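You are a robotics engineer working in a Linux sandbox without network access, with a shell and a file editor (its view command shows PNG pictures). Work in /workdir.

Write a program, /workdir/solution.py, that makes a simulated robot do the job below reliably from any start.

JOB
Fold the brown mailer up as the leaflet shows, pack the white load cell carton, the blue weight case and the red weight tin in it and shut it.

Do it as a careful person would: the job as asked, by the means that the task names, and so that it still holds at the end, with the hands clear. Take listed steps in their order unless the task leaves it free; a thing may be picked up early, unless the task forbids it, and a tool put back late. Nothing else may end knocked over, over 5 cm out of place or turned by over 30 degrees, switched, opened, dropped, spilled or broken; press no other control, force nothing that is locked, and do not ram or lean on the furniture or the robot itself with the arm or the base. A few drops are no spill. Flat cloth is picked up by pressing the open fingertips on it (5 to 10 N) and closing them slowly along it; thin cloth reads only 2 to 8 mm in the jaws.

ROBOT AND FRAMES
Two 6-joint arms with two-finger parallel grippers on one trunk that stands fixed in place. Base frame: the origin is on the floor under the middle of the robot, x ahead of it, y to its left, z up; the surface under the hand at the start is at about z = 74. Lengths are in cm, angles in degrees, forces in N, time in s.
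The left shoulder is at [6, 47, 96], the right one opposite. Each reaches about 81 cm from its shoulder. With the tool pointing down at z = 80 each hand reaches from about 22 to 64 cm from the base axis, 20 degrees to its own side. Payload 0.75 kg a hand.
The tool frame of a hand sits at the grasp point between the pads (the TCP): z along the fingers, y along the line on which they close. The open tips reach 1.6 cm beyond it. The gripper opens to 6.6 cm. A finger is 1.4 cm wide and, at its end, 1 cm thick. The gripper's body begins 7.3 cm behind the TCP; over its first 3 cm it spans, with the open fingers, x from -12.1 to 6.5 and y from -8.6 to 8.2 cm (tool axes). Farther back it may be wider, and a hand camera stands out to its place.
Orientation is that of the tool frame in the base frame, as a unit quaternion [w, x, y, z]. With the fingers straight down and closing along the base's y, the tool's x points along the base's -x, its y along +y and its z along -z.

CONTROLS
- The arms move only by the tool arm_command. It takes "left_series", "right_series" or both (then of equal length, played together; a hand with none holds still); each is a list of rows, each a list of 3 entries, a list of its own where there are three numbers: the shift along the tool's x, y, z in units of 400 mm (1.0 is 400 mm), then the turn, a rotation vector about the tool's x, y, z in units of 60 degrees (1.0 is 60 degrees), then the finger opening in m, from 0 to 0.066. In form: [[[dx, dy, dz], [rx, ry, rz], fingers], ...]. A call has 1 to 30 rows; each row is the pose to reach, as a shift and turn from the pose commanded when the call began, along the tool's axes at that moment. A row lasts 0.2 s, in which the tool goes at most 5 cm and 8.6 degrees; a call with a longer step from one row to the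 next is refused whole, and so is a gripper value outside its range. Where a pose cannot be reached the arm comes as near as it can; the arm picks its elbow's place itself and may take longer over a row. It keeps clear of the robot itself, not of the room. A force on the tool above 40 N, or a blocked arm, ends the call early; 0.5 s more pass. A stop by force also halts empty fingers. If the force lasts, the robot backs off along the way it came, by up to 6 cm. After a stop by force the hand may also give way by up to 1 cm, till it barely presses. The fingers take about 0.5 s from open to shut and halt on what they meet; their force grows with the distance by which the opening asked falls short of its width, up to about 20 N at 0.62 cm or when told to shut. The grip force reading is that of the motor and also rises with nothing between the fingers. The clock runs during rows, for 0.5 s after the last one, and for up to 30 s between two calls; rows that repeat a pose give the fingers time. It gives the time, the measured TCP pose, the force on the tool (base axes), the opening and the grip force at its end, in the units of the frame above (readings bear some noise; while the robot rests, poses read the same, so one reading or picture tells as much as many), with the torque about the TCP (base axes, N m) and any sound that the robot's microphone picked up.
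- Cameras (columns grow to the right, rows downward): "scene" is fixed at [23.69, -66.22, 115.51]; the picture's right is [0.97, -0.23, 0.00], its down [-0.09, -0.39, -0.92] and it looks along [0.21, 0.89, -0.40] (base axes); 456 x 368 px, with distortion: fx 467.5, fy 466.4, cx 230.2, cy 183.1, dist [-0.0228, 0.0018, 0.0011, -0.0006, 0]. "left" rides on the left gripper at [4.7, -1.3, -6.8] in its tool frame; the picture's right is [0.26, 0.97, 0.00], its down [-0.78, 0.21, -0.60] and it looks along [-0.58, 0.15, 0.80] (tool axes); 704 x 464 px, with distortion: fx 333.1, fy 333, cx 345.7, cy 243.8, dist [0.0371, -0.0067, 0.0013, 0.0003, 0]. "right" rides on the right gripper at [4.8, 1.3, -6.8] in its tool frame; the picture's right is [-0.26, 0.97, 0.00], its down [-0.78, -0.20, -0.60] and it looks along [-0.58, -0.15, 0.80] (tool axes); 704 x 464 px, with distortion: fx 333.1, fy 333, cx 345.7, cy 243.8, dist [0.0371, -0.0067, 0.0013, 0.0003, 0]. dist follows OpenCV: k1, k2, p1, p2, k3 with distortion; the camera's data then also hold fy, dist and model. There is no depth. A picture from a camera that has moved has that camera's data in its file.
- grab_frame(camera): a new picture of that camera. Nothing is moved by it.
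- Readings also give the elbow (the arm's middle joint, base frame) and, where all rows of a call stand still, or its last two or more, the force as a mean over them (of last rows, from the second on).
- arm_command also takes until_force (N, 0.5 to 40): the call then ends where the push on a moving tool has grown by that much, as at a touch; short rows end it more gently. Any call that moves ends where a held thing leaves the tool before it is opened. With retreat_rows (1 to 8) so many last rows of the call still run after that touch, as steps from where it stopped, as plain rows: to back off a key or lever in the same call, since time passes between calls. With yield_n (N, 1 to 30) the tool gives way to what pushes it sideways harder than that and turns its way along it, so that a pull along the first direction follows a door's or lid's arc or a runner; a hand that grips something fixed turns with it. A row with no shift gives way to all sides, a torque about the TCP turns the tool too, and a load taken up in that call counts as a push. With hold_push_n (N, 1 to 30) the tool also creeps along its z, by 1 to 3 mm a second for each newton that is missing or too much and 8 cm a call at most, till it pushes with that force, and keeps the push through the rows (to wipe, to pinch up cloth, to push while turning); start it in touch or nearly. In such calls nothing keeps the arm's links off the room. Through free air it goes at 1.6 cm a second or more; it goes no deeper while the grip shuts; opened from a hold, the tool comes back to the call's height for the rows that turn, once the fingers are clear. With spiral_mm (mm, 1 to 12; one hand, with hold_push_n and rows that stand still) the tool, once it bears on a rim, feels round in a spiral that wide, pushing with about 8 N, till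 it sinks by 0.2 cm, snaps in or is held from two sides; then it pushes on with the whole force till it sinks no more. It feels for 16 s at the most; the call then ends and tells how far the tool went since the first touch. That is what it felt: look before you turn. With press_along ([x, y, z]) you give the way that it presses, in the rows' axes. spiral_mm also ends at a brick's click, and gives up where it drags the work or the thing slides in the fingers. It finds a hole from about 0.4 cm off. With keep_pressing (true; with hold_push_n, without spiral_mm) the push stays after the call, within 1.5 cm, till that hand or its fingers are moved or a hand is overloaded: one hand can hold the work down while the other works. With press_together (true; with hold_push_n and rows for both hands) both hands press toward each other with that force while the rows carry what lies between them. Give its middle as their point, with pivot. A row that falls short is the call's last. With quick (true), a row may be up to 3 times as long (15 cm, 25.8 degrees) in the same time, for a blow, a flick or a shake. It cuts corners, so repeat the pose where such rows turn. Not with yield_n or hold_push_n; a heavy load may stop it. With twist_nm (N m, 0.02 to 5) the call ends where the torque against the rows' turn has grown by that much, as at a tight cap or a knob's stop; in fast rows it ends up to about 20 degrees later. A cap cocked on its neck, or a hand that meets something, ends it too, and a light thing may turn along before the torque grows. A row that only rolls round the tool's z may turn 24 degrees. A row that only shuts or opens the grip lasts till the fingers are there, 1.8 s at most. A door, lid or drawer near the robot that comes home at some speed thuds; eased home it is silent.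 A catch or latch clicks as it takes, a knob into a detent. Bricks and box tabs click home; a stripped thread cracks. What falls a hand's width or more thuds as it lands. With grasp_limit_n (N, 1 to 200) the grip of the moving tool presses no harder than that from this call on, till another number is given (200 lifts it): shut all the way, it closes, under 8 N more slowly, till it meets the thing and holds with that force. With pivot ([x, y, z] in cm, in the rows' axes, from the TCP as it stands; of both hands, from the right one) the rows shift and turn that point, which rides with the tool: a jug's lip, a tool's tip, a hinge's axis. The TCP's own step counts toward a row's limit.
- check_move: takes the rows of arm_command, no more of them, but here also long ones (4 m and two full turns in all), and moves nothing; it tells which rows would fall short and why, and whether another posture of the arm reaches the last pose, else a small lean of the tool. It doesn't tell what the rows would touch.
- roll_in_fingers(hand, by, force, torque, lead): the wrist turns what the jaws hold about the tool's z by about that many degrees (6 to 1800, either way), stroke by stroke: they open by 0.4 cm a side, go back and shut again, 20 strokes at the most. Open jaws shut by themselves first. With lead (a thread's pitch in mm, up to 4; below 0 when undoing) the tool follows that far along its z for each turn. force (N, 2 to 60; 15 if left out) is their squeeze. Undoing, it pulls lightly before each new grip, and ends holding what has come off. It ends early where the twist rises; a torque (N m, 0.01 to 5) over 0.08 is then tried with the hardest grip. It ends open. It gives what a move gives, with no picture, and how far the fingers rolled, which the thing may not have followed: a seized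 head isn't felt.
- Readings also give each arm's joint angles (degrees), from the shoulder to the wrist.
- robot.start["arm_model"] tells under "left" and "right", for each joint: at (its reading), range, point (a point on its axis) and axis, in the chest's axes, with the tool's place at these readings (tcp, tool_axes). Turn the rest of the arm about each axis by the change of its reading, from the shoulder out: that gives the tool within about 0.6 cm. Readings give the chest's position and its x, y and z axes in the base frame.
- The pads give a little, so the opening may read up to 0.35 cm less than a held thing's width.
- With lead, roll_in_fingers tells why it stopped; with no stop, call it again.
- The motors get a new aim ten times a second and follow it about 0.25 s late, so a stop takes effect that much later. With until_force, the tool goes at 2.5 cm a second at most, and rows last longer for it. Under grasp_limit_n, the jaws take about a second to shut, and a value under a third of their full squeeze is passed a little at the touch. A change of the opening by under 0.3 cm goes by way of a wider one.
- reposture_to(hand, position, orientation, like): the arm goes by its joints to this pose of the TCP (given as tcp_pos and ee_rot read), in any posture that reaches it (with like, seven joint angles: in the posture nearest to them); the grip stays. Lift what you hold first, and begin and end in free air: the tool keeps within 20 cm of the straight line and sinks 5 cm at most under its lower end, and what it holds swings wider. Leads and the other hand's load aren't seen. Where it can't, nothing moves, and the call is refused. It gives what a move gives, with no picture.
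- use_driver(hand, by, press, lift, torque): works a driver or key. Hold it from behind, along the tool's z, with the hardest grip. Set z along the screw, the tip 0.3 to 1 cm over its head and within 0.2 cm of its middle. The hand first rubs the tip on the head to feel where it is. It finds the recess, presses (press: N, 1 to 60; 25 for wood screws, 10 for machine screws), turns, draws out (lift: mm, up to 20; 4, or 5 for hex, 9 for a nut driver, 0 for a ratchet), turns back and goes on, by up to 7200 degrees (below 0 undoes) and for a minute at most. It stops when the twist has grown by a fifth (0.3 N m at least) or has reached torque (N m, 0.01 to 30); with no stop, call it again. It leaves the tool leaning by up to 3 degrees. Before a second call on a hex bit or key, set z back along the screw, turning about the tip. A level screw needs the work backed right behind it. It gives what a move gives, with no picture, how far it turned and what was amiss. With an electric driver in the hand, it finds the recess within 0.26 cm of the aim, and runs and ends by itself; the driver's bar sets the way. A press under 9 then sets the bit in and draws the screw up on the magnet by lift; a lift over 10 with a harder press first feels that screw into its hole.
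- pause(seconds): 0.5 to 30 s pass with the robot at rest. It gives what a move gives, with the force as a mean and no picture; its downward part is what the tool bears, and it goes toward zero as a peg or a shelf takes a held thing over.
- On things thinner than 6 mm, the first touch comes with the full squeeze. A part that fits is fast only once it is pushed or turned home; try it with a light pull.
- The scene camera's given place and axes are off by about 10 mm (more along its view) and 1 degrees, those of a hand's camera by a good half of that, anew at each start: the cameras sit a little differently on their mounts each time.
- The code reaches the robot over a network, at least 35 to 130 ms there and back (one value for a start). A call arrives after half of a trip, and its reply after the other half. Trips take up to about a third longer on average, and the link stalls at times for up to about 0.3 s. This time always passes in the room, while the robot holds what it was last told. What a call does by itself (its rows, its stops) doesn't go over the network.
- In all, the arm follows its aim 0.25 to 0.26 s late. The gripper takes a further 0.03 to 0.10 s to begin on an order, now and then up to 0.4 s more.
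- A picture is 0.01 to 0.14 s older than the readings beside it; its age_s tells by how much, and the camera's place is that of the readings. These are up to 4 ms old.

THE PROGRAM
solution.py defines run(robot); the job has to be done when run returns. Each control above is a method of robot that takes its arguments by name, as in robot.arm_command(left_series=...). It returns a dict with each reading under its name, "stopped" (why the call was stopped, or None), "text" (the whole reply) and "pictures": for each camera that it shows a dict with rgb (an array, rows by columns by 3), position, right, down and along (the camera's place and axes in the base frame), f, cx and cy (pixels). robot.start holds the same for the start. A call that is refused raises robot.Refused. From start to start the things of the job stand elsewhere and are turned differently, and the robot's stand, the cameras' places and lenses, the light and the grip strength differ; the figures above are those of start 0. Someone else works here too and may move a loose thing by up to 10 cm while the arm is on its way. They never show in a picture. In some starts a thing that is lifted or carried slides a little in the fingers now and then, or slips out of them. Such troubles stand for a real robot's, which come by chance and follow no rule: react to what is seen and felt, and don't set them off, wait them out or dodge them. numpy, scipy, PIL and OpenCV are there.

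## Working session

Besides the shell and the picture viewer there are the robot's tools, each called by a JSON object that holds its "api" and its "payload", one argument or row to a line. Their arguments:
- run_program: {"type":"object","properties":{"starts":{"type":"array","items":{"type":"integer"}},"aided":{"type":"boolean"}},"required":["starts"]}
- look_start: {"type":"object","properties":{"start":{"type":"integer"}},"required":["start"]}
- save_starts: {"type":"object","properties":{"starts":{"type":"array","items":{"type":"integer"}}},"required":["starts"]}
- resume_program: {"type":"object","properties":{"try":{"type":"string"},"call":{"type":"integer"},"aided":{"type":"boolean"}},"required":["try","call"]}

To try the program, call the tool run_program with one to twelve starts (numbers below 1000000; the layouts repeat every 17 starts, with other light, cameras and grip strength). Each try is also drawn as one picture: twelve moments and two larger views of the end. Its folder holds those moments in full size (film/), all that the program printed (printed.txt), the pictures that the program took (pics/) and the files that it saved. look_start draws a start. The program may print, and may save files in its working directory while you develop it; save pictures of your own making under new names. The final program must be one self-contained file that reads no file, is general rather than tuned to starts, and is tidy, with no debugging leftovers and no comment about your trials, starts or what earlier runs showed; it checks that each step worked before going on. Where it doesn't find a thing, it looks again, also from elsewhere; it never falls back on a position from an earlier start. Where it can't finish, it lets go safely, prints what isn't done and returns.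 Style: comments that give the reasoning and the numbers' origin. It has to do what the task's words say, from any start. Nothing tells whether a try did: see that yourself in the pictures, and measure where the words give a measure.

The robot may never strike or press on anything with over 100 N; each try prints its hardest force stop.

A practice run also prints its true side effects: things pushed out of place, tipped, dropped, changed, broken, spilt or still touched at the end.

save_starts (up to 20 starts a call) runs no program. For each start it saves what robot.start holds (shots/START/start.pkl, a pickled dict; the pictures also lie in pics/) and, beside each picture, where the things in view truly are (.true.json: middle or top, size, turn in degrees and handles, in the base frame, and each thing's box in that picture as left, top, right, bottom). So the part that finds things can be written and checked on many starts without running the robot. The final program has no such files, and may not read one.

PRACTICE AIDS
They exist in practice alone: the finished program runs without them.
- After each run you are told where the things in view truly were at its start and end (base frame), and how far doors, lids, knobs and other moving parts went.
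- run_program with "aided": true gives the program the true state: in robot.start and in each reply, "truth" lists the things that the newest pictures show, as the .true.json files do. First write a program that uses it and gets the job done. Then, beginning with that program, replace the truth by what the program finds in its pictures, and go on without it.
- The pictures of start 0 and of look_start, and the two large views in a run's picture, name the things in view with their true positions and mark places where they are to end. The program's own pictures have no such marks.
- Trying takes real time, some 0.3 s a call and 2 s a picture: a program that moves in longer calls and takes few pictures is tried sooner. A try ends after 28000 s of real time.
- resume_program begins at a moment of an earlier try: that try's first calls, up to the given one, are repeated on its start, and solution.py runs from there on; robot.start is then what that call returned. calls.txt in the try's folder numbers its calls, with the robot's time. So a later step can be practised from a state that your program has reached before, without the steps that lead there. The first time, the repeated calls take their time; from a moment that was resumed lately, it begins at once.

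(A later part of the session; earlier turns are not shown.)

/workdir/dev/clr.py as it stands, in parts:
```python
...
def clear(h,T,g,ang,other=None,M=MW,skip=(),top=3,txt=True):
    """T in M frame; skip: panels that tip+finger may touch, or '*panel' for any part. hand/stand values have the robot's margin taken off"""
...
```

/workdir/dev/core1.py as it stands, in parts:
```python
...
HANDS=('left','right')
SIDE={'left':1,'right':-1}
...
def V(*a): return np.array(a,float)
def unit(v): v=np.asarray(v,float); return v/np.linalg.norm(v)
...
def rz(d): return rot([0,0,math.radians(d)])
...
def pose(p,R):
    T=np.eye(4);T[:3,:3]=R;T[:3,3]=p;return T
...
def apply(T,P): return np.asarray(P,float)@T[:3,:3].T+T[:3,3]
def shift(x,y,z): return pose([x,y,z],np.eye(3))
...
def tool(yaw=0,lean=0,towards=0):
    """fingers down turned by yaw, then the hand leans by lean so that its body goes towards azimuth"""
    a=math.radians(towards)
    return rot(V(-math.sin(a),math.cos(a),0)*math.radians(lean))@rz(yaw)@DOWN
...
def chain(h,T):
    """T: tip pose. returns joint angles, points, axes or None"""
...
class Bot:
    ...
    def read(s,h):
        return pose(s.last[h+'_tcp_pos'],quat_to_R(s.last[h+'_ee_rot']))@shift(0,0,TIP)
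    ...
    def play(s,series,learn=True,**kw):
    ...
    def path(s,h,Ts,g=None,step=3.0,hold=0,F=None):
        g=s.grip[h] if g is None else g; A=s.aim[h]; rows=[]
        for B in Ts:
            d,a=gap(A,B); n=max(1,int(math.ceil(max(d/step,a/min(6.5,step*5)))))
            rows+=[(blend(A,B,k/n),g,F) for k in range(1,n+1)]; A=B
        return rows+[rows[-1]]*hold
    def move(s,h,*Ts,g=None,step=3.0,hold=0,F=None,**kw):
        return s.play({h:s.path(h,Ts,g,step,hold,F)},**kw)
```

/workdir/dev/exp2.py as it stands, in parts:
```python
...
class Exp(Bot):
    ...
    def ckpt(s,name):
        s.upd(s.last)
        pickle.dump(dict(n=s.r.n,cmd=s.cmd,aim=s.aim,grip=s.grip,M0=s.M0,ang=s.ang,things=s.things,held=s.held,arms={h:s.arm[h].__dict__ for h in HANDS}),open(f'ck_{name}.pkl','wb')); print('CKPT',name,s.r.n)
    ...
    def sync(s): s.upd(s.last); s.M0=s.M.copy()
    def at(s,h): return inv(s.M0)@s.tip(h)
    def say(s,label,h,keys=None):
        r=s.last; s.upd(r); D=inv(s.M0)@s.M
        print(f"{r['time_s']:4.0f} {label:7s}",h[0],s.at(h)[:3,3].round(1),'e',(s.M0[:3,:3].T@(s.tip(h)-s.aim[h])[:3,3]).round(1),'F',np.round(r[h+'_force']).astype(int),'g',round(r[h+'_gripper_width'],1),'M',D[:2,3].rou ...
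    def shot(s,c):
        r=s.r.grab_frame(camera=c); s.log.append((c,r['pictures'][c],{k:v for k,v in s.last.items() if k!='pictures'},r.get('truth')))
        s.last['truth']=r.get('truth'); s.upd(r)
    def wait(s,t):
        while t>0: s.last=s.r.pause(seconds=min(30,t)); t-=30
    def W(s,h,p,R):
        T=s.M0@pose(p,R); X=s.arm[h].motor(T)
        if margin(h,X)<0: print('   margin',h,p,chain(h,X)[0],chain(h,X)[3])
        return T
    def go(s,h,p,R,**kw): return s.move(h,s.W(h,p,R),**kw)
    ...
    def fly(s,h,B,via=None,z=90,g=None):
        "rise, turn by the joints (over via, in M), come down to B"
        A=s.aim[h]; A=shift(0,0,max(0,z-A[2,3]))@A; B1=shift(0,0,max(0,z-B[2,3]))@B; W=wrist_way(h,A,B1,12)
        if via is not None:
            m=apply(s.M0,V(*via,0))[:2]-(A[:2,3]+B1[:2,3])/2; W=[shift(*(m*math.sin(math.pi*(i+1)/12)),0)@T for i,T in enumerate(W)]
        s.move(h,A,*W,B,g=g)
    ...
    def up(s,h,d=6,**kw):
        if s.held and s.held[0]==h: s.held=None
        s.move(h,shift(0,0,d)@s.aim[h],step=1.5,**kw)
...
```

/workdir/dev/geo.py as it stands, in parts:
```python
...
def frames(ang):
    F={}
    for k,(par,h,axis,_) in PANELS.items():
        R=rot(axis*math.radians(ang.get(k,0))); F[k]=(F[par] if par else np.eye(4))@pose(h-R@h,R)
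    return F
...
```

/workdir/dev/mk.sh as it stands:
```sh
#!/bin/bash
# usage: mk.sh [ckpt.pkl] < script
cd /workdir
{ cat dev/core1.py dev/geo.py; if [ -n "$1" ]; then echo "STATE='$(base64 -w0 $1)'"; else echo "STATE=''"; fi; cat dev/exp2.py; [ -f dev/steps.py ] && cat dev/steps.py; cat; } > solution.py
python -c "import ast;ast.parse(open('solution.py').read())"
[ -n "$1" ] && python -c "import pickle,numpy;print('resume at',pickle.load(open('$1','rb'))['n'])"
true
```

View /workdir/start0/pics/000_scene.png

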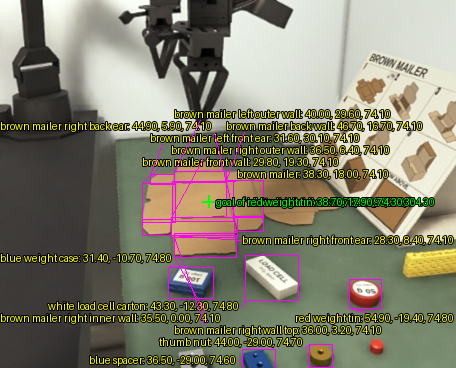

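View /workdir/runs/038_start4/film.png

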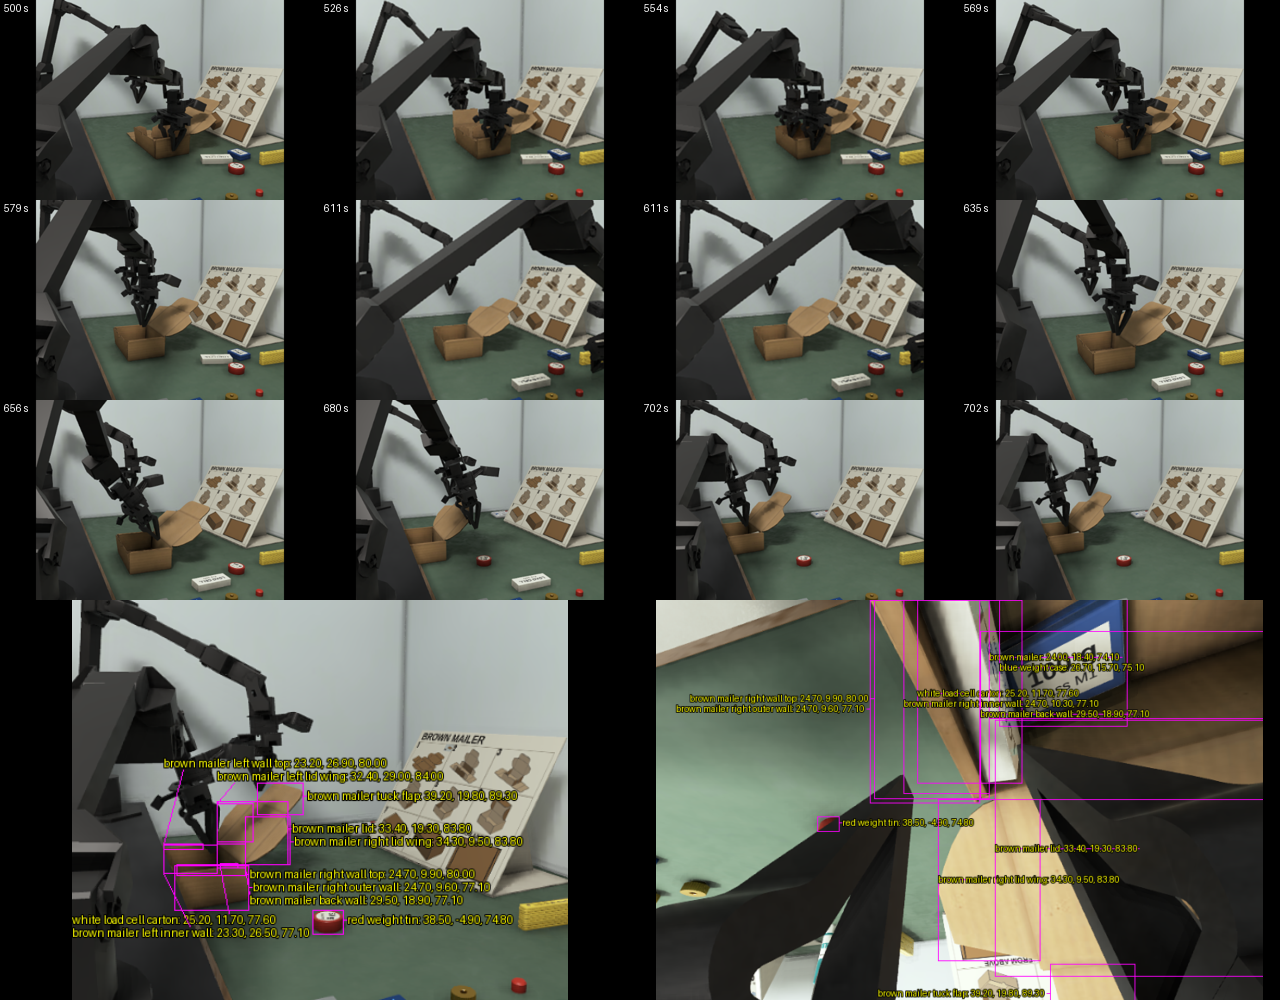

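```bash
cd /workdir; python - <<'E'
import pickle,json
d=pickle.load(open('runs/038_start4/ck_parked.pkl','rb'))
print(d['ang']); print(d['M0'].round(2))
for k,t in d['things'].items():
    if 'lid' in k or 'tuck' in k or not k.startswith('brown mailer '): print(json.dumps(t)[:400])
E
cat > dev/t9.py <<'E'
exec(open('/workdir/dev/clr.py').read())
M=pose([35,0,74],np.eye(3))
A=dict(front=84,back=84,lid=-48,Lfear=88,Lbear=88,Rfear=88,Rbear=88,Louter=90,Ltop=82,Linner=97,Router=90,Rtop=82,Rinner=97)
print('tuck from right')
for yaw in (90,-90):
  for ang in (0,25):
    G=pose([25.4,-5.0,.15],rz(ang)@tool(0 if yaw>0 else 180,90,-90))
    for a in (0,50,100):
        B=dict(A,tuck=a); T=frames(B)['tuck']@G; print(yaw,ang,a,clear('right',T,3 if a==0 else .3,B,M=M,skip=('tuck',)))
for h,n in(('right','R'),('left','L')):
  s=SIDE[h]; print(n,'wing')
  for yaw in (0,180):
    for ang in (0,25):
      G=pose([18.2,s*10.3,.15],rz(-s*ang)@tool(yaw,90,90*s))
      for a,l in ((0,-48),(50,-48),(100,-48),(100,8),(50,-5)):
        B=dict(A,tuck=50,lid=l); B[n+'wing']=a; T=frames(B)[n+'wing']@G; print(yaw,ang,a,l,clear(h,T,3 if a==0 else .3,B,M=M,skip=(n+'wing',)))
E
python dev/t9.py
```

```text
{'Lbear': 89.4, 'Louter': 89.5, 'Ltop': 89.4, 'back': 84.3, 'Linner': 89.9, 'Lwing': 7.7, 'Lfear': 89.4, 'lid': -47.9, 'Rinner': 99.9, 'front': 84.2, 'Router': 89.6, 'Rfear': 89.5, 'Rbear': 89.7, 'Rtop': 79.2, 'Rwing': -0.1, 'tuck': 0.0}
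[[ 1.00e+00 -2.00e-02  0.00e+00  3.41e+01]
 [ 2.00e-02  1.00e+00  0.00e+00 -1.00e-01]
 [ 0.00e+00  0.00e+00  1.00e+00  7.40e+01]
 [ 0.00e+00  0.00e+00  0.00e+00  1.00e+00]]
{"name": "brown mailer", "centre": [34.1, -0.1, 74.1], "size": [17.6, 11.3, 0.3], "yaw": -89.0, "tilt": 0, "foot_top_z": [74.0, 74.3]}
{"name": "white load cell carton", "centre": [43.9, -21.2, 74.8], "size": [8.8, 3.4, 1.7], "yaw": 180.0, "tilt": 0, "foot_top_z": [74.0, 75.7]}
{"name": "blue weight case", "centre": [61.7, -8.8, 74.8], "size": [5.6, 4.4, 1.7], "yaw": 97.0, "tilt": 0, "foot_top_z": [74.0, 75.7]}
{"name": "red weight tin", "centre": [54.4, -17.0, 74.8], "size": [4.4, 4.4, 1.7], "yaw": -71.0, "tilt": 0, "foot_top_z": [74.0, 75.7]}
{"name": "brown mailer left lid wing", "centre": [45.0, 19.0, 83.5], "handles": [[45.8, 21.0, 84.4]], "moves": "turns", "axis": [0.8, 0.0, 0.59], "pivot": [44.9, 16.9, 83.1], "now": 7.7, "shut_open": [90.0, 0.0]}
{"name": "blue spacer", "centre": [36.5, -29.0, 74.6], "size": [4.6, 2.6, 1.2], "yaw": -86.0, "tilt": 0, "foot_top_z": [74.0, 75.2]}
{"name": "thumb nut", "centre": [44.0, -29.0, 74.7], "size": [2.6, 2.6, 1.4], "yaw": 0.0, "tilt": 0, "foot_top_z": [74.0, 75.4]}
{"name": "brown mailer lid", "centre": [44.7, 0.1, 83.2], "moves": "turns", "axis": [0.02, -1.0, 0.0], "pivot": [40.3, 0.0, 79.9], "now": -47.9, "shut_open": [90.0, 0.0]}
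{"name": "brown mailer right lid wing", "centre": [45.0, -9.7, 83.2], "handles": [[46.0, -11.6, 83.9]], "moves": "turns", "axis": [-0.8, -0.02, -0.59], "pivot": [44.8, -7.6, 83.1], "now": -0.1, "shut_open": [90.0, 0.0]}
{"name": "brown mailer tuck flap", "centre": [51.2, 0.3, 87.9], "handles": [[52.6, 0.3, 89.0]], "moves": "turns", "axis": [0.02, -1.0, 0.0], "pivot": [49.1, 0.2, 86.4], "now": 0.0, "shut_open": [90.0, 0.0]}
{"name": "overload stop", "centre": [51.5, -29.0, 74.6], "size": [1.6, 1.6, 1.2], "yaw": -90.0, "tilt": 0, "foot_top_z": [74.0, 75.2]}
{"name": "bubble level", "centre": [51.5, -35.5, 74.8], "size": [2.2, 2.2, 1.6], "yaw": -90.0, "tilt": 0, "foot_top_z": [74.0, 75.6]}
{"name": "bar load cell", "centre": [29.0, -33.5, 76.5], "size": [15.2, 2.8, 5.1], "yaw": -90.0, "tilt": 0, "foot_top_z": [74.0, 79.1]}
{"name": "folding rule", "centre": [75.5, -16.5, 75.7], "size": [23.5, 1.7, 3.4], "yaw": -4.0, "tilt": 0, "foot_top_z": [74.0, 77.4]}
tuck from right
90 0 0 reach  14 q [ 24.  56.  75. 106.  72. -80.] cam/Rwing 0.9 finger/lid 2.0 rail/table 6.1
90 0 50 reach  19 q [  25.   51.   83.  108.   72. -133.] cam/Rwing 0.9 finger/lid 1.4 cam/table 8.6
90 0 100 reach   2 q [ 26.  50.  89. 110.  73. 173.] finger/Rwing -0.0 finger/lid 1.1 rail/table 6.9
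90 25 0 reach   4 q [ 23.  66.  42.  77.  84. -50.] tip/lid 2.7 d405/leaflet 3.0 finger/Rwing 3.6
90 25 50 reach  28 q [  27.   42.   79.   79.   57. -108.] tip/lid 2.3 finger/Rwing 3.1 d405/leaflet 9.0
90 25 100 reach   7 q [ 32.  35. 104. 121.  45. 168.] tip/lid 2.0 finger/Rwing 2.5 rail/kit 7.4
-90 0 0 reach  14 q [ 24.  56.  75. 106.  72. 100.] finger/lid 2.0 finger/Rwing 2.5 d405/table 5.5
-90 0 50 reach  19 q [ 25.  51.  83. 108.  72.  47.] finger/lid 1.4 finger/Rwing 1.8 d405/table 3.7
-90 0 100 reach  20 q [ 26.  50.  89. 110.  73.  -7.] finger/Rwing -0.0 finger/lid 1.1 d405/table 4.8
-90 25 0 reach   4 q [ 23.  66.  42.  77.  84. 130.] tip/lid 2.7 finger/Rwing 3.6 wrist/leaflet 4.1
-90 25 50 reach  28 q [27. 42. 79. 79. 57. 72.] tip/lid 2.3 finger/Rwing 3.1 cam/leaflet 9.0
-90 25 100 reach  35 q [ 32.  35. 104. 121.  45. -12.] tip/lid 2.0 finger/Rwing 2.5 rail/kit 7.4
R wing
0 0 0 -48 reach  17 q [ 20.  53.  95. 107.  79. -96.] rail/table 1.9 tip/lid 2.9 cam/kit 4.4
0 0 50 -48 reach   7 q [ 39.  24. 113. 121.  15. -90.] tip/lid 2.5 tip/tuck 4.6 cam/kit 7.4
0 0 100 -48 reach  31 q [ 58.  39.  75. -41.  62.  80.] tip/lid 2.2 d405/leaflet 9.0 cam/kit 13.2
0 0 100 8 reach  19 q [ 76.  51.  92. -95.  89. 144.] wrist/stand -1.5 cam/front -0.1 cam/Rinner -0.0
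0 0 50 -5 reach  -2 q [  52.   31.  131. -167.   64. -177.] tip/lid 2.5 cam/kit 2.7 wrist/stand 3.2
0 25 0 -48 reach  15 q [ 20.  55.  75.  78.  82. -72.] tip/lid 2.6 rail/table 4.2 tip/tuck 4.6
0 25 50 -48 reach  34 q [ 33.  30.  92.  43.  42. -16.] tip/lid 2.2 tip/tuck 4.2 rail/leaflet 9.0
0 25 100 -48 reach  23 q [ 51.  47.  52. -14.  81.  58.] tip/lid 1.9 finger/tuck 3.5 d405/leaflet 9.0
0 25 100 8 reach  32 q [ 73.  38.  95. -77.  70. 130.] tip/lid 1.9 finger/tuck 3.5 cam/Rinner 4.1
0 25 50 -5 reach  -4 q [  49.   18.  125. -167.   20.  179.] tip/lid 2.2 tip/tuck 4.2 cam/kit 7.0
180 0 0 -48 reach  17 q [ 20.  53.  95. 107.  79.  84.] d405/kit 0.0 d405/table 1.3 tip/lid 2.9
180 0 50 -48 reach   7 q [ 39.  24. 113. 121.  15.  90.] tip/lid 2.5 tip/tuck 4.6 d405/kit 4.9
180 0 100 -48 reach  31 q [  58.   39.   75.  -41.   62. -100.] tip/lid 2.2 wrist/leaflet 9.0 d405/stand 10.8
180 0 100 8 reach  19 q [ 76.  51.  92. -95.  89. -36.] wrist/stand -1.5 d405/front -0.1 d405/table 0.5
180 0 50 -5 reach   8 q [  52.   31.  131. -167.   64.    3.] d405/kit 0.0 tip/lid 2.5 d405/table 2.9
180 25 0 -48 reach  15 q [ 20.  55.  75.  78.  82. 108.] tip/lid 2.6 rail/table 4.2 tip/tuck 4.6
180 25 50 -48 reach  11 q [ 33.  30.  92.  43.  42. 164.] tip/lid 2.2 tip/tuck 4.2 rail/leaflet 9.0
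180 25 100 -48 reach  23 q [  51.   47.   52.  -14.   81. -122.] tip/lid 1.9 finger/tuck 3.5 wrist/leaflet 9.0
180 25 100 8 reach  32 q [ 73.  38.  95. -77.  70. -50.] d405/stand 0.3 tip/lid 1.9 finger/tuck 3.5
180 25 50 -5 reach   8 q [  49.   18.  125. -167.   20.   -1.] tip/lid 2.2 d405/kit 3.7 tip/tuck 4.2
L wing
0 0 0 -48 reach  17 q [ -20.   53.   95. -107.   79.   96.] rail/table 1.9 tip/lid 2.9 tip/tuck 4.7
0 0 50 -48 reach   7 q [ -39.   24.  113. -121.   15.   90.] tip/lid 2.5 tip/tuck 4.6 d405/leaflet 9.0
0 0 100 -48 reach  31 q [-58.  39.  75.  41.  62. -80.] tip/lid 2.2 d405/leaflet 9.0 cam/table 14.6
0 0 100 8 reach  19 q [ -76.   51.   92.   95.   89. -144.] wrist/stand -1.5 cam/front -0.1 cam/Linner -0.0
0 0 50 -5 reach  -2 q [-52.  31. 131. 167.  64. 177.] tip/lid 2.5 wrist/stand 3.2 tip/tuck 4.6
0 25 0 -48 reach  15 q [-20.  55.  75. -78.  82.  72.] tip/lid 2.6 rail/table 4.2 tip/tuck 4.6
0 25 50 -48 reach  34 q [-33.  30.  92. -43.  42.  16.] tip/lid 2.2 tip/tuck 4.2 rail/leaflet 9.0
0 25 100 -48 reach  23 q [-51.  47.  52.  14.  81. -58.] tip/lid 1.9 finger/tuck 3.5 d405/leaflet 9.0
0 25 100 8 reach  32 q [ -73.   38.   95.   77.   70. -130.] tip/lid 1.9 finger/tuck 3.5 cam/Linner 4.1
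0 25 50 -5 reach  -4 q [ -49.   18.  125.  167.   20. -179.] tip/lid 2.2 tip/tuck 4.2 d405/leaflet 9.0
180 0 0 -48 reach  17 q [ -20.   53.   95. -107.   79.  -84.] d405/table 1.3 tip/lid 2.9 tip/tuck 4.7
180 0 50 -48 reach   7 q [ -39.   24.  113. -121.   15.  -90.] tip/lid 2.5 tip/tuck 4.6 wrist/leaflet 9.0
180 0 100 -48 reach  31 q [-58.  39.  75.  41.  62. 100.] tip/lid 2.2 wrist/leaflet 9.0 d405/stand 10.8
180 0 100 8 reach  19 q [-76.  51.  92.  95.  89.  36.] wrist/stand -1.5 d405/front -0.1 d405/table 0.5
180 0 50 -5 reach   8 q [-52.  31. 131. 167.  64.  -3.] tip/lid 2.5 d405/table 2.9 wrist/stand 3.2
180 25 0 -48 reach  15 q [ -20.   55.   75.  -78.   82. -108.] tip/lid 2.6 rail/table 4.2 tip/tuck 4.6
180 25 50 -48 reach  11 q [ -33.   30.   92.  -43.   42. -164.] tip/lid 2.2 tip/tuck 4.2 rail/leaflet 9.0
180 25 100 -48 reach  23 q [-51.  47.  52.  14.  81. 122.] tip/lid 1.9 finger/tuck 3.5 wrist/leaflet 9.0
180 25 100 8 reach  32 q [-73.  38.  95.  77.  70.  50.] d405/stand 0.3 tip/lid 1.9 finger/tuck 3.5
180 25 50 -5 reach   8 q [-49.  18. 125. 167.  20.   1.] tip/lid 2.2 tip/tuck 4.2 d405/stand 5.5
```

```bash
cd /workdir; cat >> dev/steps.py <<'E'

def crease(b,h,name,G,keys,K):
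    "pinch panel at G (flat frame), carry it through keyframes (dicts of angles), let go"
    A=dict(b.ang); Tof=lambda k: b.M0@frames({**A,**k})[name]@G
    T=Tof({}); b.fly(h,T@shift(0,0,-6),g=3.5,z=96); b.move(h,T@shift(0,0,-1),step=1.2); b.move(h,T,hold=1); b.say('at',h,K)
    b.move(h,T,g=0,hold=3); b.say('pinched',h,K); k0={q:A[q] for q in keys[0]}
    for k in keys:
        b.move(h,*[Tof({q:k0[q]+(k[q]-k0[q])*s for q in k}) for s in np.linspace(0,1,12)[1:]],step=1,hold=1); k0=k; b.say(str(list(k.values())),h,K)
    b.move(h,b.aim[h],g=3,hold=3); b.move(h,b.aim[h]@shift(0,0,-6),step=1.2); b.shot('scene'); b.say('free',h,K); b.sync()
def support(R,m,g=0): return max(-(R@V(x*w,y*(v+g/2),-d))@m for d,w,v in((0,.7,.9),(2,1.3,1)) for x in(-1,1) for y in(-1,1))
def wings_in(b,end=52,lean=40):
    K='back lid Lwing Rwing tuck'; A=dict(b.ang); l0=A['lid']
    def row(h,a,l,x,F=0):
        s=SIDE[h]; n='L' if s>0 else 'R'; Fr=frames({**A,'lid':l,n+'wing':a})[n+'wing']; R=tool(0,lean,90*s); m=-Fr[:3,2]
        return b.M0@pose(apply(Fr,V(x,s*(7.7+3.2),0))+m*support(R,m),R),0,-F*b.M0[:3,:3]@m
    for h in HANDS:
        T=row(h,30,l0,19.2)[0]; b.fly(h,shift(1,2*SIDE[h],3)@T,g=0,z=96); b.move(h,T)
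    def run(k0,k1,n):
        b.play({h:[row(h,*(V(*k0)+(V(*k1)-V(*k0))*s)) for s in np.linspace(0,1,n+1)[1:]] for h in HANDS},learn=False); b.say(str(k1[:2]),'left',K); print('      ',b.at('right')[:3,3].round(1))
    ks=[(30,l0,19.2,0),(60,l0,19.2,1),(80,l0,19.2,2.3),(100,l0,19.2,2.3),(100,10,18.9,2.3),(100,25,18.5,2.3),(100,40,18.2,2.3),(100,end,18,2.3),(96,end+8,18,2.3)]
    for k0,k1 in zip(ks,ks[1:]): run(k0,k1,6)
    b.shot('scene')
    b.play({h:b.path(h,[shift(0,3*SIDE[h],.5)@b.aim[h],shift(0,9*SIDE[h],6)@b.aim[h]],step=1) for h in HANDS}); b.shot('scene'); b.say('free','left',K); b.sync()
E
dev/mk.sh runs/038_start4/ck_parked.pkl <<'E'
def run(robot):
    b=Exp(robot); K='back lid Lwing Rwing tuck'
    crease(b,'right','tuck',pose([25.4,-5.0,.15],rz(25)@tool(180,90,-90)),[dict(tuck=50),dict(tuck=102),dict(tuck=55)],K)
    crease(b,'right','Rwing',pose([18.2,-10.3,.15],rz(25)@tool(0,90,-90)),[dict(Rwing=50),dict(Rwing=102),dict(Rwing=55)],K)
    b.fly('right',b.W('right',(5,-22,18),tool(0,30,-90)),z=96)
    crease(b,'left','Lwing',pose([18.2,10.3,.15],rz(-25)@tool(0,90,90)),[dict(Lwing=50,lid=-48),dict(Lwing=102,lid=-48),dict(Lwing=90,lid=10),dict(Lwing=70,lid=-6)],K)
    b.ckpt('creased')
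    wings_in(b); b.ckpt('wings')
E
```

```text
resume at 318
```

{"api": "resume_program", "payload": {
  "try": "runs/038_start4",
  "call": 318,
  "aided": true
}}

```text
start 4: the program ran to its end; ended at 747 s after 49 calls; force stops 0; side effects: none; picture: runs/039_start4/film.png
truly, at the start (base frame, cm): brown mailer middle [34.8, 8.3, 74.1], turned -77.0 degrees; white load cell carton middle [52.6, -9.3, 74.8], turned 161.0 degrees; brown mailer inside top [35.2, 8.4, 74.3], turned -77.0 degrees; blue weight case middle [61.7, -8.8, 74.8], turned 97.0 degrees; red weight tin middle [54.4, -17.0, 74.8], turned -71.0 degrees; brown mailer left back ear middle [40.5, 20.9, 74.1], turned to 0.0 degrees (shut 90.0, open 0.0); brown mailer left outer wall middle [32.1, 19.8, 74.1], turned to -0.0 degrees (shut 90.0, open 0.0); brown mailer left wall top middle [31.4, 22.9, 74.1], turned to 0.0 degrees (shut 90.0, open 0.0); brown mailer back wall middle [43.1, 10.3, 74.1], turned to -0.0 degrees (shut 90.0, open 0.0); brown mailer left inner wall middle [30.6, 26.0, 74.1], turned to 0.0 degrees (shut 90.0, open 0.0); brown mailer left lid wing middle [49.1, 21.8, 74.1], turned to 0.0 degrees (shut 90.0, open 0.0); blue spacer middle [36.5, -29.0, 74.6], turned -86.0 degrees; brown mailer left front ear middle [24.1, 17.1, 74.1], turned to -0.0 degrees (shut 90.0, open 0.0); thumb nut middle [44.0, -29.0, 74.7], turned 0.0 degrees; brown mailer lid middle [51.3, 12.2, 74.1], turned to -0.0 degrees (shut 90.0, open 0.0); brown mailer right inner wall middle [38.9, -9.4, 74.1], turned to 0.0 degrees (shut 90.0, open 0.0)
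truly, at the end (base frame, cm): brown mailer middle [33.8, -0.4, 74.1], turned -82.0 degrees; white load cell carton middle [43.9, -21.2, 74.8], turned 180.0 degrees; brown mailer inside top [34.2, -0.3, 74.3], turned -82.0 degrees; blue weight case middle [61.7, -8.8, 74.8], turned 97.0 degrees; red weight tin middle [54.4, -17.0, 74.8], turned -71.0 degrees; brown mailer left lid wing middle [36.9, 8.7, 85.5], turned to 64.8 degrees (shut 90.0, open 0.0); brown mailer right lid wing middle [39.5, -8.6, 85.5], turned to 53.3 degrees (shut 90.0, open 0.0); brown mailer left wall top middle [32.7, 8.1, 80.0], turned to 89.3 degrees (shut 90.0, open 0.0); brown mailer right wall top middle [35.0, -8.8, 80.0], turned to 79.3 degrees (shut 90.0, open 0.0); brown mailer left outer wall middle [32.6, 8.4, 77.1], turned to 89.5 degrees (shut 90.0, open 0.0); brown mailer left back ear middle [36.1, 8.5, 77.2], turned to 89.4 degrees (shut 90.0, open 0.0); brown mailer left inner wall middle [32.7, 7.7, 77.1], turned to 90.0 degrees (shut 90.0, open 0.0); brown mailer right outer wall middle [35.0, -9.1, 77.1], turned to 89.6 degrees (shut 90.0, open 0.0); brown mailer right inner wall middle [34.9, -8.4, 77.2], turned to 99.9 degrees (shut 90.0, open 0.0); brown mailer right front ear middle [31.6, -9.3, 77.2], turned to 89.5 degrees (shut 90.0, open 0.0); brown mailer right back ear middle [38.4, -8.3, 77.2], turned to 89.5 degrees (shut 90.0, open 0.0)
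truly, parts that move: brown mailer left back ear turns from 90 (shut) to 0 (open) degrees: 0 at the start, 0 to 89.4 on the way, 89.4 at the end; brown mailer left outer wall turns from 90 (shut) to 0 (open) degrees: -0 at the start, -0 to 89.5 on the way, 89.5 at the end; brown mailer left wall top turns from 90 (shut) to 0 (open) degrees: 0 at the start, 0 to 89.4 on the way, 89.3 at the end; brown mailer back wall turns from 90 (shut) to 0 (open) degrees: -0 at the start, -0 to 84.3 on the way, 84.3 at the end; brown mailer left inner wall turns from 90 (shut) to 0 (open) degrees: 0 at the start, 0 to 90 on the way, 90 at the end; brown mailer left lid wing turns from 90 (shut) to 0 (open) degrees: 0 at the start, 0 to 113.2 on the way, 64.8 at the end; brown mailer left front ear turns from 90 (shut) to 0 (open) degrees: -0 at the start, -0 to -0 on the way, -0 at the end; brown mailer lid turns from 90 (shut) to 0 (open) degrees: -0 at the start, -49.2 to 37.7 on the way, 37.7 at the end
 F [ 4  4 -1] g 0.2 M [ 0.4 -0. ] 1 1 back=84 Lwing=8 lid=-48 Rwing=54 tuck=50
 684 free    r [  9.9 -12.4  16.4] e [-0.2 -0.1 -0.2] F [ 6  5 -2] g 3.0 M [ 0.4 -0. ] 1 0 back=84 Lwing=8 lid=-48 Rwing=51 tuck=50
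 698 at      l [11.8 10.  10.5] e [ 0.3 -0.3  0.3] F [0 1 2] g 3.5 M [0. 0.] 0 0 back=84 Lwing=8 lid=-48 Rwing=51 tuck=50
 699 pinched l [11.8 10.  10.3] e [ 0.3 -0.2  0.1] F [3 0 2] g 0.2 M [0. 0.] 0 0 back=84 Lwing=8 lid=-49 Rwing=51 tuck=50
 702 [50, -48] l [10.9  9.8 11.7] e [0.4 0.4 0.1] F [ 2 -1 -3] g 0.2 M [-0.2  0.4] 2 4 back=84 Lwing=50 lid=-45 Rwing=51 tuck=50
 706 [102, -48] l [11.2  7.6 12.3] e [1.  0.5 0.3] F [-7  9  0] g 0.2 M [0.4 0.7] 1 5 back=84 Lwing=103 lid=-42 Rwing=51 tuck=50
 711 [90, 10] l [ 4.2  7.9 12.9] e [1.1 0.2 0.5] F [ 2 -1  2] g 0.2 M [1.6 0.4] 2 2 back=84 Lwing=88 lid=10 Rwing=51 tuck=50
 714 [70, -6] l [ 5.4  8.5 13.4] e [ 0.2 -0.1  0.4] F [ 2 -5 -3] g 0.2 M [ 1.3 -0.6] 9 0 back=84 Lwing=62 lid=-6 Rwing=51 tuck=50
 717 free    l [ 0.7 10.3 16.3] e [-0.  -0.1 -0.3] F [ 2 -4 -3] g 3.0 M [ 1.3 -0.6] 9 0 back=84 Lwing=55 lid=-7 Rwing=51 tuck=50
CKPT creased 352
 730 (60, -6.8) l [ 5.6  9.9 14.2] e [-0.2 -0.4  0.3] F [ 6 -3 -3] g 0.0 M [-0.5  0.2] -1 0 back~84 Lwing=63 lid=-8 Rwing=59 tuck=50
       [ 5.4 -9.9 14. ]
 732 (80, -6.8) l [ 4.8  8.6 14.3] e [-0.2 -0.6  0.2] F [-4  5  2] g 0.0 M [-1.   0.3] -1 1 back~84 Lwing=91 lid=-7 Rwing=82 tuck=50
       [ 4.5 -8.3 14.4]
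 734 (100, -6.8) l [ 5.1  7.8 14.3] e [ 0.4 -0.2  0.1] F [-4  7  2] g 0.0 M [-0.9  0.3] -1 1 back~84 Lwing=109 lid=-8 Rwing=95 tuck=50
       [ 4.6 -7.7 14.4]
 736 (100, 10) l [ 3.   7.8 13.8] e [ 0.7 -0.3  0.7] F [ 5 -2  0] g 0.0 M [-1.5  0.7] -2 0 back~84 Lwing=110 lid=1 Rwing=97 tuck=50
       [ 2.5 -7.6 13.9]
 737 (100, 25) l [ 1.2  7.6 11.9] e [ 0.4 -0.5  0.4] F [1 2 3] g 0.0 M [-1.6  0.8] -2 0 back~84 Lwing=113 lid=12 Rwing=95 tuck=50
       [ 0.8 -7.5 12.2]
 739 (100, 40) l [0.  7.7 9.9] e [ 0.4 -0.4  0.3] F [0 1 4] g 0.0 M [-1.5  0.9] -3 0 back~84 Lwing=112 lid=24 Rwing=94 tuck~50
       [-0.4 -7.4 10.2]
 741 (100, 52) l [-0.4  7.6  8.3] e [ 0.4 -0.5  0.3] F [2 1 3] g 0.0 M [-1.4  0.9] -3 0 back~84 Lwing=112 lid=33 Rwing=93 tuck~50
       [-0.8 -7.4  8.6]
 743 (96, 60) l [-0.6  7.7  7.3] e [ 0.4 -0.6  0.2] F [0 1 2] g 0.0 M [-1.4  0.9] -3 0 back~84 Lwing=109 lid=38 Rwing=91 tuck~50
       [-1.1 -7.5  7.6]
 746 free    l [ 0.8 16.8 13.2] e [ 0.1 -0.3  0.1] F [ 5 -4 -3] g 0.0 M [-1.5  0.8] -3 0 back~84 Lwing=65 lid~38 Rwing=53 tuck~50
CKPT wings 367
```

View /workdir/runs/039_start4/film.png

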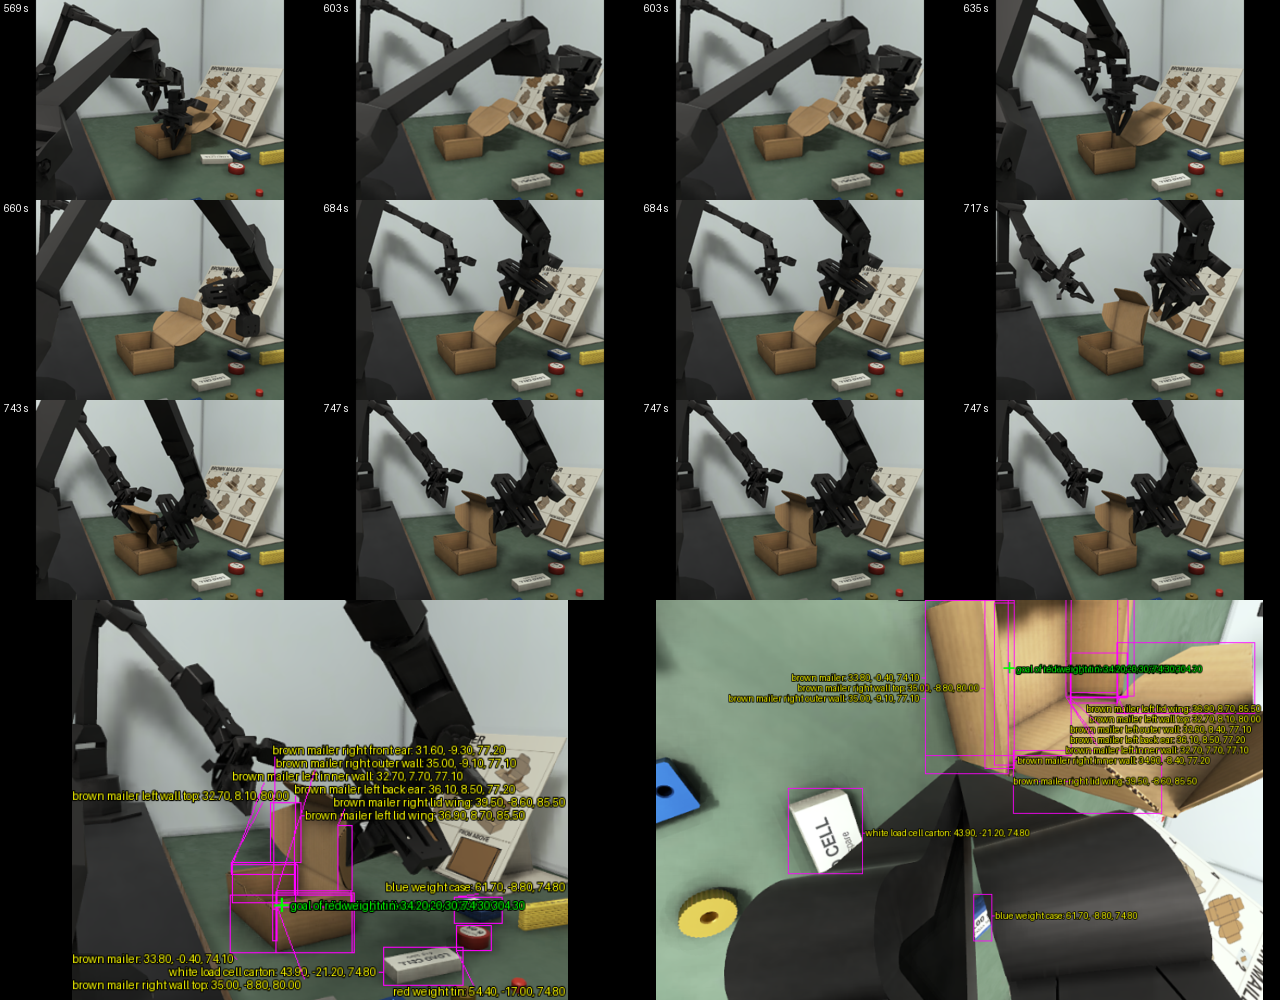

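```bash
cd /workdir; head -20 runs/039_start4/printed.txt | cut -c1-200; ls runs/039_start4/pics
```

```text
 645 at      r [17.4 -5.  14.3] e [-0.  -0.   0.1] F [-5 -2  2] g 3.5 M [-0.  -0.1] 0 0 back=84 Lwing=8 lid=-48 Rwing=-0 tuck=0
 647 pinched r [17.5 -5.  14.2] e [0.1 0.  0. ] F [4 0 2] g 0.2 M [-0.  -0.1] 0 0 back=84 Lwing=8 lid=-48 Rwing=-0 tuck=1
 650 [50]    r [15.4 -5.1 15.7] e [ 0.2 -0.1  0.3] F [ 8  3 -1] g 0.2 M [-0.1 -0.1] 0 3 back=84 Lwing=8 lid=-43 Rwing=-0 tuck=47
 653 [102]   r [12.6 -5.  14.7] e [-0.1  0.   0.3] F [1 0 4] g 0.2 M [-0.2 -0.2] 1 0 back=84 Lwing=8 lid=-46 Rwing=-0 tuck=101
 656 [55]    r [14.9 -4.9 15.4] e [-0.1  0.1 -0. ] F [-7 -3  1] g 0.2 M [-0.3 -0.2] 0 1 back=84 Lwing=8 lid=-48 Rwing=-0 tuck=57
 660 free    r [ 15.  -10.5  17.8] e [ 0.1 -0.  -0.1] F [ 8  4 -3] g 3.0 M [-0.4 -0.2] 0 0 back=84 Lwing=8 lid=-49 Rwing=-0 tuck=50
 670 at      r [ 11.7 -10.3   9.7] e [-0.1 -0.  -0.1] F [-2 -1  2] g 3.5 M [0. 0.] 0 0 back=84 Lwing=8 lid=-49 Rwing=-0 tuck=50
 671 pinched r [ 11.7 -10.3   9.7] e [-0.   0.  -0.1] F [-5 -2  4] g 0.2 M [0.  0.1] 0 0 back=84 Lwing=8 lid=-49 Rwing=0 tuck=50
 674 [50]    r [10.8 -9.5 11.8] e [ 0.2 -0.1  0.3] F [ 2  1 -3] g 0.2 M [ 0.5 -0. ] -1 1 back=84 Lwing=8 lid=-48 Rwing=48 tuck=50
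 677 [102]   r [10.5 -7.3 12. ] e [ 0.2 -0.1  0.2] F [-7 -8  0] g 0.2 M [ 0.6 -0.1] 0 0 back=84 Lwing=8 lid=-48 Rwing=102 tuck=50
 680 [55]    r [10.9 -8.9 11.9] e [0.4 0.3 0.4] F [ 4  4 -1] g 0.2 M [ 0.4 -0. ] 1 1 back=84 Lwing=8 lid=-48 Rwing=54 tuck=50
 684 free    r [  9.9 -12.4  16.4] e [-0.2 -0.1 -0.2] F [ 6  5 -2] g 3.0 M [ 0.4 -0. ] 1 0 back=84 Lwing=8 lid=-48 Rwing=51 tuck=50
 698 at      l [11.8 10.  10.5] e [ 0.3 -0.3  0.3] F [0 1 2] g 3.5 M [0. 0.] 0 0 back=84 Lwing=8 lid=-48 Rwing=51 tuck=50
 699 pinched l [11.8 10.  10.3] e [ 0.3 -0.2  0.1] F [3 0 2] g 0.2 M [0. 0.] 0 0 back=84 Lwing=8 lid=-49 Rwing=51 tuck=50
 702 [50, -48] l [10.9  9.8 11.7] e [0.4 0.4 0.1] F [ 2 -1 -3] g 0.2 M [-0.2  0.4] 2 4 back=84 Lwing=50 lid=-45 Rwing=51 tuck=50
 706 [102, -48] l [11.2  7.6 12.3] e [1.  0.5 0.3] F [-7  9  0] g 0.2 M [0.4 0.7] 1 5 back=84 Lwing=103 lid=-42 Rwing=51 tuck=50
 711 [90, 10] l [ 4.2  7.9 12.9] e [1.1 0.2 0.5] F [ 2 -1  2] g 0.2 M [1.6 0.4] 2 2 back=84 Lwing=88 lid=10 Rwing=51 tuck=50
 714 [70, -6] l [ 5.4  8.5 13.4] e [ 0.2 -0.1  0.4] F [ 2 -5 -3] g 0.2 M [ 1.3 -0.6] 9 0 back=84 Lwing=62 lid=-6 Rwing=51 tuck=50
 717 free    l [ 0.7 10.3 16.3] e [-0.  -0.1 -0.3] F [ 2 -4 -3] g 3.0 M [ 1.3 -0.6] 9 0 back=84 Lwing=55 lid=-7 Rwing=51 tuck=50
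CKPT creased 352
375_scene.json
375_scene.png
386_scene.json
386_scene.png
396_scene.json
396_scene.png
409_scene.json
409_scene.png
422_scene.json
422_scene.png
424_scene.json
424_scene.png
```

```bash
cd /workdir; python - <<'E'
s=open('dev/steps.py').read()
s=s.replace("def wings_in(b,end=52,lean=40):","def wings_in(b,end=68,lean=40,sd=2.3):").replace("s*(7.7+3.2),0))+m*support(R,m),R),0,-F*b.M0[:3,:3]@m","s*(7.7+sd),0))+m*support(R,m),R),0,-F*b.M0[:3,:3]@m")
s=s.replace("ks=[(30,l0,19.2,0),(60,l0,19.2,1),(80,l0,19.2,2.3),(100,l0,19.2,2.3),(100,10,18.9,2.3),(100,25,18.5,2.3),(100,40,18.2,2.3),(100,end,18,2.3),(96,end+8,18,2.3)]",
"ks=[(30,l0,20.2,0),(70,l0,20.2,2),(97,l0,19.9,3),(97,10,19.4,3),(97,25,19.2,3),(97,40,19.2,3),(97,55,19.2,3),(95,end,19.2,3)]").replace("T=row(h,30,l0,19.2)[0]","T=row(h,30,l0,20.2)[0]")
s+='''
def tuck_in(b,h='right',r=3.1,a1=104,yaw=90):
    K='front back lid Lwing Rwing tuck'; A=dict(b.ang); l0=A['lid']; a0=A['tuck']; y=SIDE[h]*2
    def row(l,a,more=0):
        Fr=frames({**A,'lid':l,'tuck':a}); P=apply(Fr['lid'],V(22.35-r,y,0)); Q=apply(Fr['tuck'],V(22.35+r,y,0))
        c=unit(Q-P); z=np.cross(c,V(0,1,0)); z*=-np.sign(z[2]); c=c*np.sign(yaw)
        return b.M0@pose((P+Q)/2-z*more,np.c_[np.cross(c,z),c,z]),min(6.6,np.linalg.norm(Q-P)+more),None
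    T=row(l0,a0,4)[0]; print(chain(h,T)[0]); b.fly(h,T,g=6.6,z=96); b.move(h,row(l0,a0,1)[0],step=1,hold=1)
    def run(k0,k1,n):
        b.play({h:[row(*(V(*k0)+(V(*k1)-V(*k0))*s)) for s in np.linspace(0,1,n+1)[1:]]}); b.say(str(k1[:2]),h,K)
    l1=max(l0+4,60)
    ks=[(l0,a0,1),(l1,a0,0),(l1,75,0),(l1,a1,0),(68,a1,0),(74,a1,0),(80,a1-3,0)]
    for k0,k1 in zip(ks,ks[1:]): run(k0,k1,8)
    b.shot('scene'); b.move(h,b.aim[h],g=b.grip[h]+1.2,hold=3); b.up(h,4); b.say('free',h,K); b.sync()
    R=b.M0[:3,:3].T@b.aim[h][:3,:3]; b.move(h,b.aim[h],g=0,hold=2); R=tool(yaw,10,180)
    b.go(h,(-2.5,0,11),R)
    for z,f in((8,2),(7,3),(6.3,4),(6.2,8)): b.go(h,(-2.8,0,z),R,F=V(0,0,-f),step=.4,hold=2,learn=False); b.say(f'press{f}',h,K)
    b.wait(20); b.up(h,6); b.shot('scene'); b.say('free',h,K); b.wait(30); b.say('later',h,K)
'''
open('dev/steps.py','w').write(s)
E
dev/mk.sh runs/039_start4/ck_creased.pkl <<'E'
def run(robot):
    b=Exp(robot); K='back lid Lwing Rwing tuck'
    wings_in(b); b.fly('left',b.W('left',(0,26,16),tool(0,30,90)),z=86); b.shot('scene'); b.shot('left'); b.sync(); b.say('x','left',K); b.ckpt('wings')
    if b.ang['lid']>35: tuck_in(b)
E
```

```text
resume at 352
```

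{"api": "resume_program", "payload": {
  "try": "runs/039_start4",
  "call": 352,
  "aided": true
}}

```text
start 4: the program ran to its end; ended at 749 s after 17 calls; force stops 0; side effects: none; picture: runs/040_start4/film.png
truly, at the start (base frame, cm): brown mailer middle [34.8, 8.3, 74.1], turned -77.0 degrees; white load cell carton middle [52.6, -9.3, 74.8], turned 161.0 degrees; brown mailer inside top [35.2, 8.4, 74.3], turned -77.0 degrees; blue weight case middle [61.7, -8.8, 74.8], turned 97.0 degrees; red weight tin middle [54.4, -17.0, 74.8], turned -71.0 degrees; brown mailer left back ear middle [40.5, 20.9, 74.1], turned to 0.0 degrees (shut 90.0, open 0.0); brown mailer left outer wall middle [32.1, 19.8, 74.1], turned to -0.0 degrees (shut 90.0, open 0.0); brown mailer left wall top middle [31.4, 22.9, 74.1], turned to 0.0 degrees (shut 90.0, open 0.0); brown mailer back wall middle [43.1, 10.3, 74.1], turned to -0.0 degrees (shut 90.0, open 0.0); brown mailer left inner wall middle [30.6, 26.0, 74.1], turned to 0.0 degrees (shut 90.0, open 0.0); brown mailer left lid wing middle [49.1, 21.8, 74.1], turned to 0.0 degrees (shut 90.0, open 0.0); blue spacer middle [36.5, -29.0, 74.6], turned -86.0 degrees; brown mailer left front ear middle [24.1, 17.1, 74.1], turned to -0.0 degrees (shut 90.0, open 0.0); thumb nut middle [44.0, -29.0, 74.7], turned 0.0 degrees; brown mailer lid middle [51.3, 12.2, 74.1], turned to -0.0 degrees (shut 90.0, open 0.0); brown mailer right inner wall middle [38.9, -9.4, 74.1], turned to 0.0 degrees (shut 90.0, open 0.0)
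truly, at the end (base frame, cm): brown mailer middle [35.8, -0.6, 74.1], turned -80.0 degrees; white load cell carton middle [43.9, -21.2, 74.8], turned 180.0 degrees; brown mailer inside top [36.2, -0.5, 74.3], turned -80.0 degrees; blue weight case middle [61.7, -8.8, 74.8], turned 97.0 degrees; red weight tin middle [54.4, -17.0, 74.8], turned -71.0 degrees; brown mailer right lid wing middle [39.9, -8.5, 84.7], turned to 66.8 degrees (shut 90.0, open 0.0); brown mailer right wall top middle [37.3, -9.0, 80.0], turned to 79.3 degrees (shut 90.0, open 0.0); brown mailer right front ear middle [33.9, -9.5, 77.2], turned to 89.4 degrees (shut 90.0, open 0.0); brown mailer right outer wall middle [37.3, -9.3, 77.1], turned to 89.5 degrees (shut 90.0, open 0.0); brown mailer right inner wall middle [37.2, -8.6, 77.2], turned to 99.9 degrees (shut 90.0, open 0.0); brown mailer right back ear middle [40.6, -8.4, 77.1], turned to 89.5 degrees (shut 90.0, open 0.0); blue spacer middle [36.5, -29.0, 74.6], turned -86.0 degrees; thumb nut middle [44.0, -29.0, 74.7], turned 0.0 degrees; brown mailer tuck flap middle [36.5, -0.4, 91.4], turned to 50.2 degrees (shut 90.0, open 0.0); brown mailer left lid wing middle [37.1, 8.4, 84.7], turned to 64.5 degrees (shut 90.0, open 0.0); brown mailer lid middle [40.3, 0.2, 85.2], turned to 22.5 degrees (shut 90.0, open 0.0)
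truly, parts that move: brown mailer left back ear turns from 90 (shut) to 0 (open) degrees: 0 at the start, 0 to 89.4 on the way, 89.4 at the end; brown mailer left outer wall turns from 90 (shut) to 0 (open) degrees: -0 at the start, -0 to 89.5 on the way, 89.5 at the end; brown mailer left wall top turns from 90 (shut) to 0 (open) degrees: 0 at the start, 0 to 89.4 on the way, 89.3 at the end; brown mailer back wall turns from 90 (shut) to 0 (open) degrees: -0 at the start, -0 to 84.3 on the way, 84.3 at the end; brown mailer left inner wall turns from 90 (shut) to 0 (open) degrees: 0 at the start, 0 to 90 on the way, 90 at the end; brown mailer left lid wing turns from 90 (shut) to 0 (open) degrees: 0 at the start, 0 to 111.9 on the way, 64.5 at the end; brown mailer left front ear turns from 90 (shut) to 0 (open) degrees: -0 at the start, -0 to -0 on the way, -0 at the end; brown mailer lid turns from 90 (shut) to 0 (open) degrees: -0 at the start, -49.2 to 67.1 on the way, 22.5 at the end
 730 (70, -6.8) l [ 5.9  9.  15.1] e [-0.5 -0.5  0.2] F [ 2 -1 -3] g 0.0 M [-1.1  0.3] 0 1 back~84 Lwing=79 lid=-8 Rwing=73 tuck=50
       [ 5.8 -8.6 15.1]
 732 (97, -6.8) l [ 6.3  8.1 15. ] e [ 0.6 -0.2  0.3] F [-5  9  4] g 0.0 M [-1.3  0.3] -2 2 back~84 Lwing=101 lid=-8 Rwing=93 tuck=50
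       [ 5.8 -8.  14.9]
 734 (97, 10) l [ 4.4  7.9 14.8] e [ 1.1 -0.4  1.2] F [5 1 4] g 0.0 M [-1.5  0.5] -2 0 back~84 Lwing=104 lid=-0 Rwing=95 tuck=50
       [ 3.7 -8.1 14.8]
 736 (97, 25) l [ 2.1  8.  13.3] e [ 0.7 -0.4  0.8] F [2 2 3] g 0.0 M [-1.4  0.5] -2 4 back~84 Lwing=104 lid=20 Rwing=98 tuck=50
       [ 1.7 -7.9 13.6]
 738 (97, 40) l [ 0.6  7.9 11.4] e [ 0.7 -0.4  0.4] F [1 2 4] g 0.0 M [-1.3  0.5] -2 13 back~84 Lwing=106 lid~20 Rwing=97 tuck=50
       [ 0.1 -7.8 11.9]
 740 (97, 55) l [-0.7  8.   9.4] e [ 0.6 -0.4  0.3] F [0 3 4] g 0.0 M [0.3 0.6] -2 0 back~84 Lwing=111 lid~20 Rwing=96 tuck~50
       [-1.1 -7.6  9.9]
 741 (95, 68) l [-1.2  8.   7.7] e [ 0.5 -0.4  0.3] F [1 2 3] g 0.0 M [0.5 0.6] -2 0 back~84 Lwing=112 lid~20 Rwing=94 tuck~50
       [-1.8 -7.5  8. ]
 745 free    l [ 0.1 16.9 13.6] e [ 0.2 -0.3  0.2] F [ 4 -5 -3] g 0.0 M [0.4 0.2] -1 0 back~84 Lwing=64 lid~67 Rwing=67 tuck~50
 748 x       l [ 0.  26.1 15.8] e [ 0.   0.1 -0.2] F [ 3 -3 -4] g 0.0 M [0. 0.] 0 0 back~84 Lwing=64 lid=22 Rwing=67 tuck=50
CKPT wings 369
```

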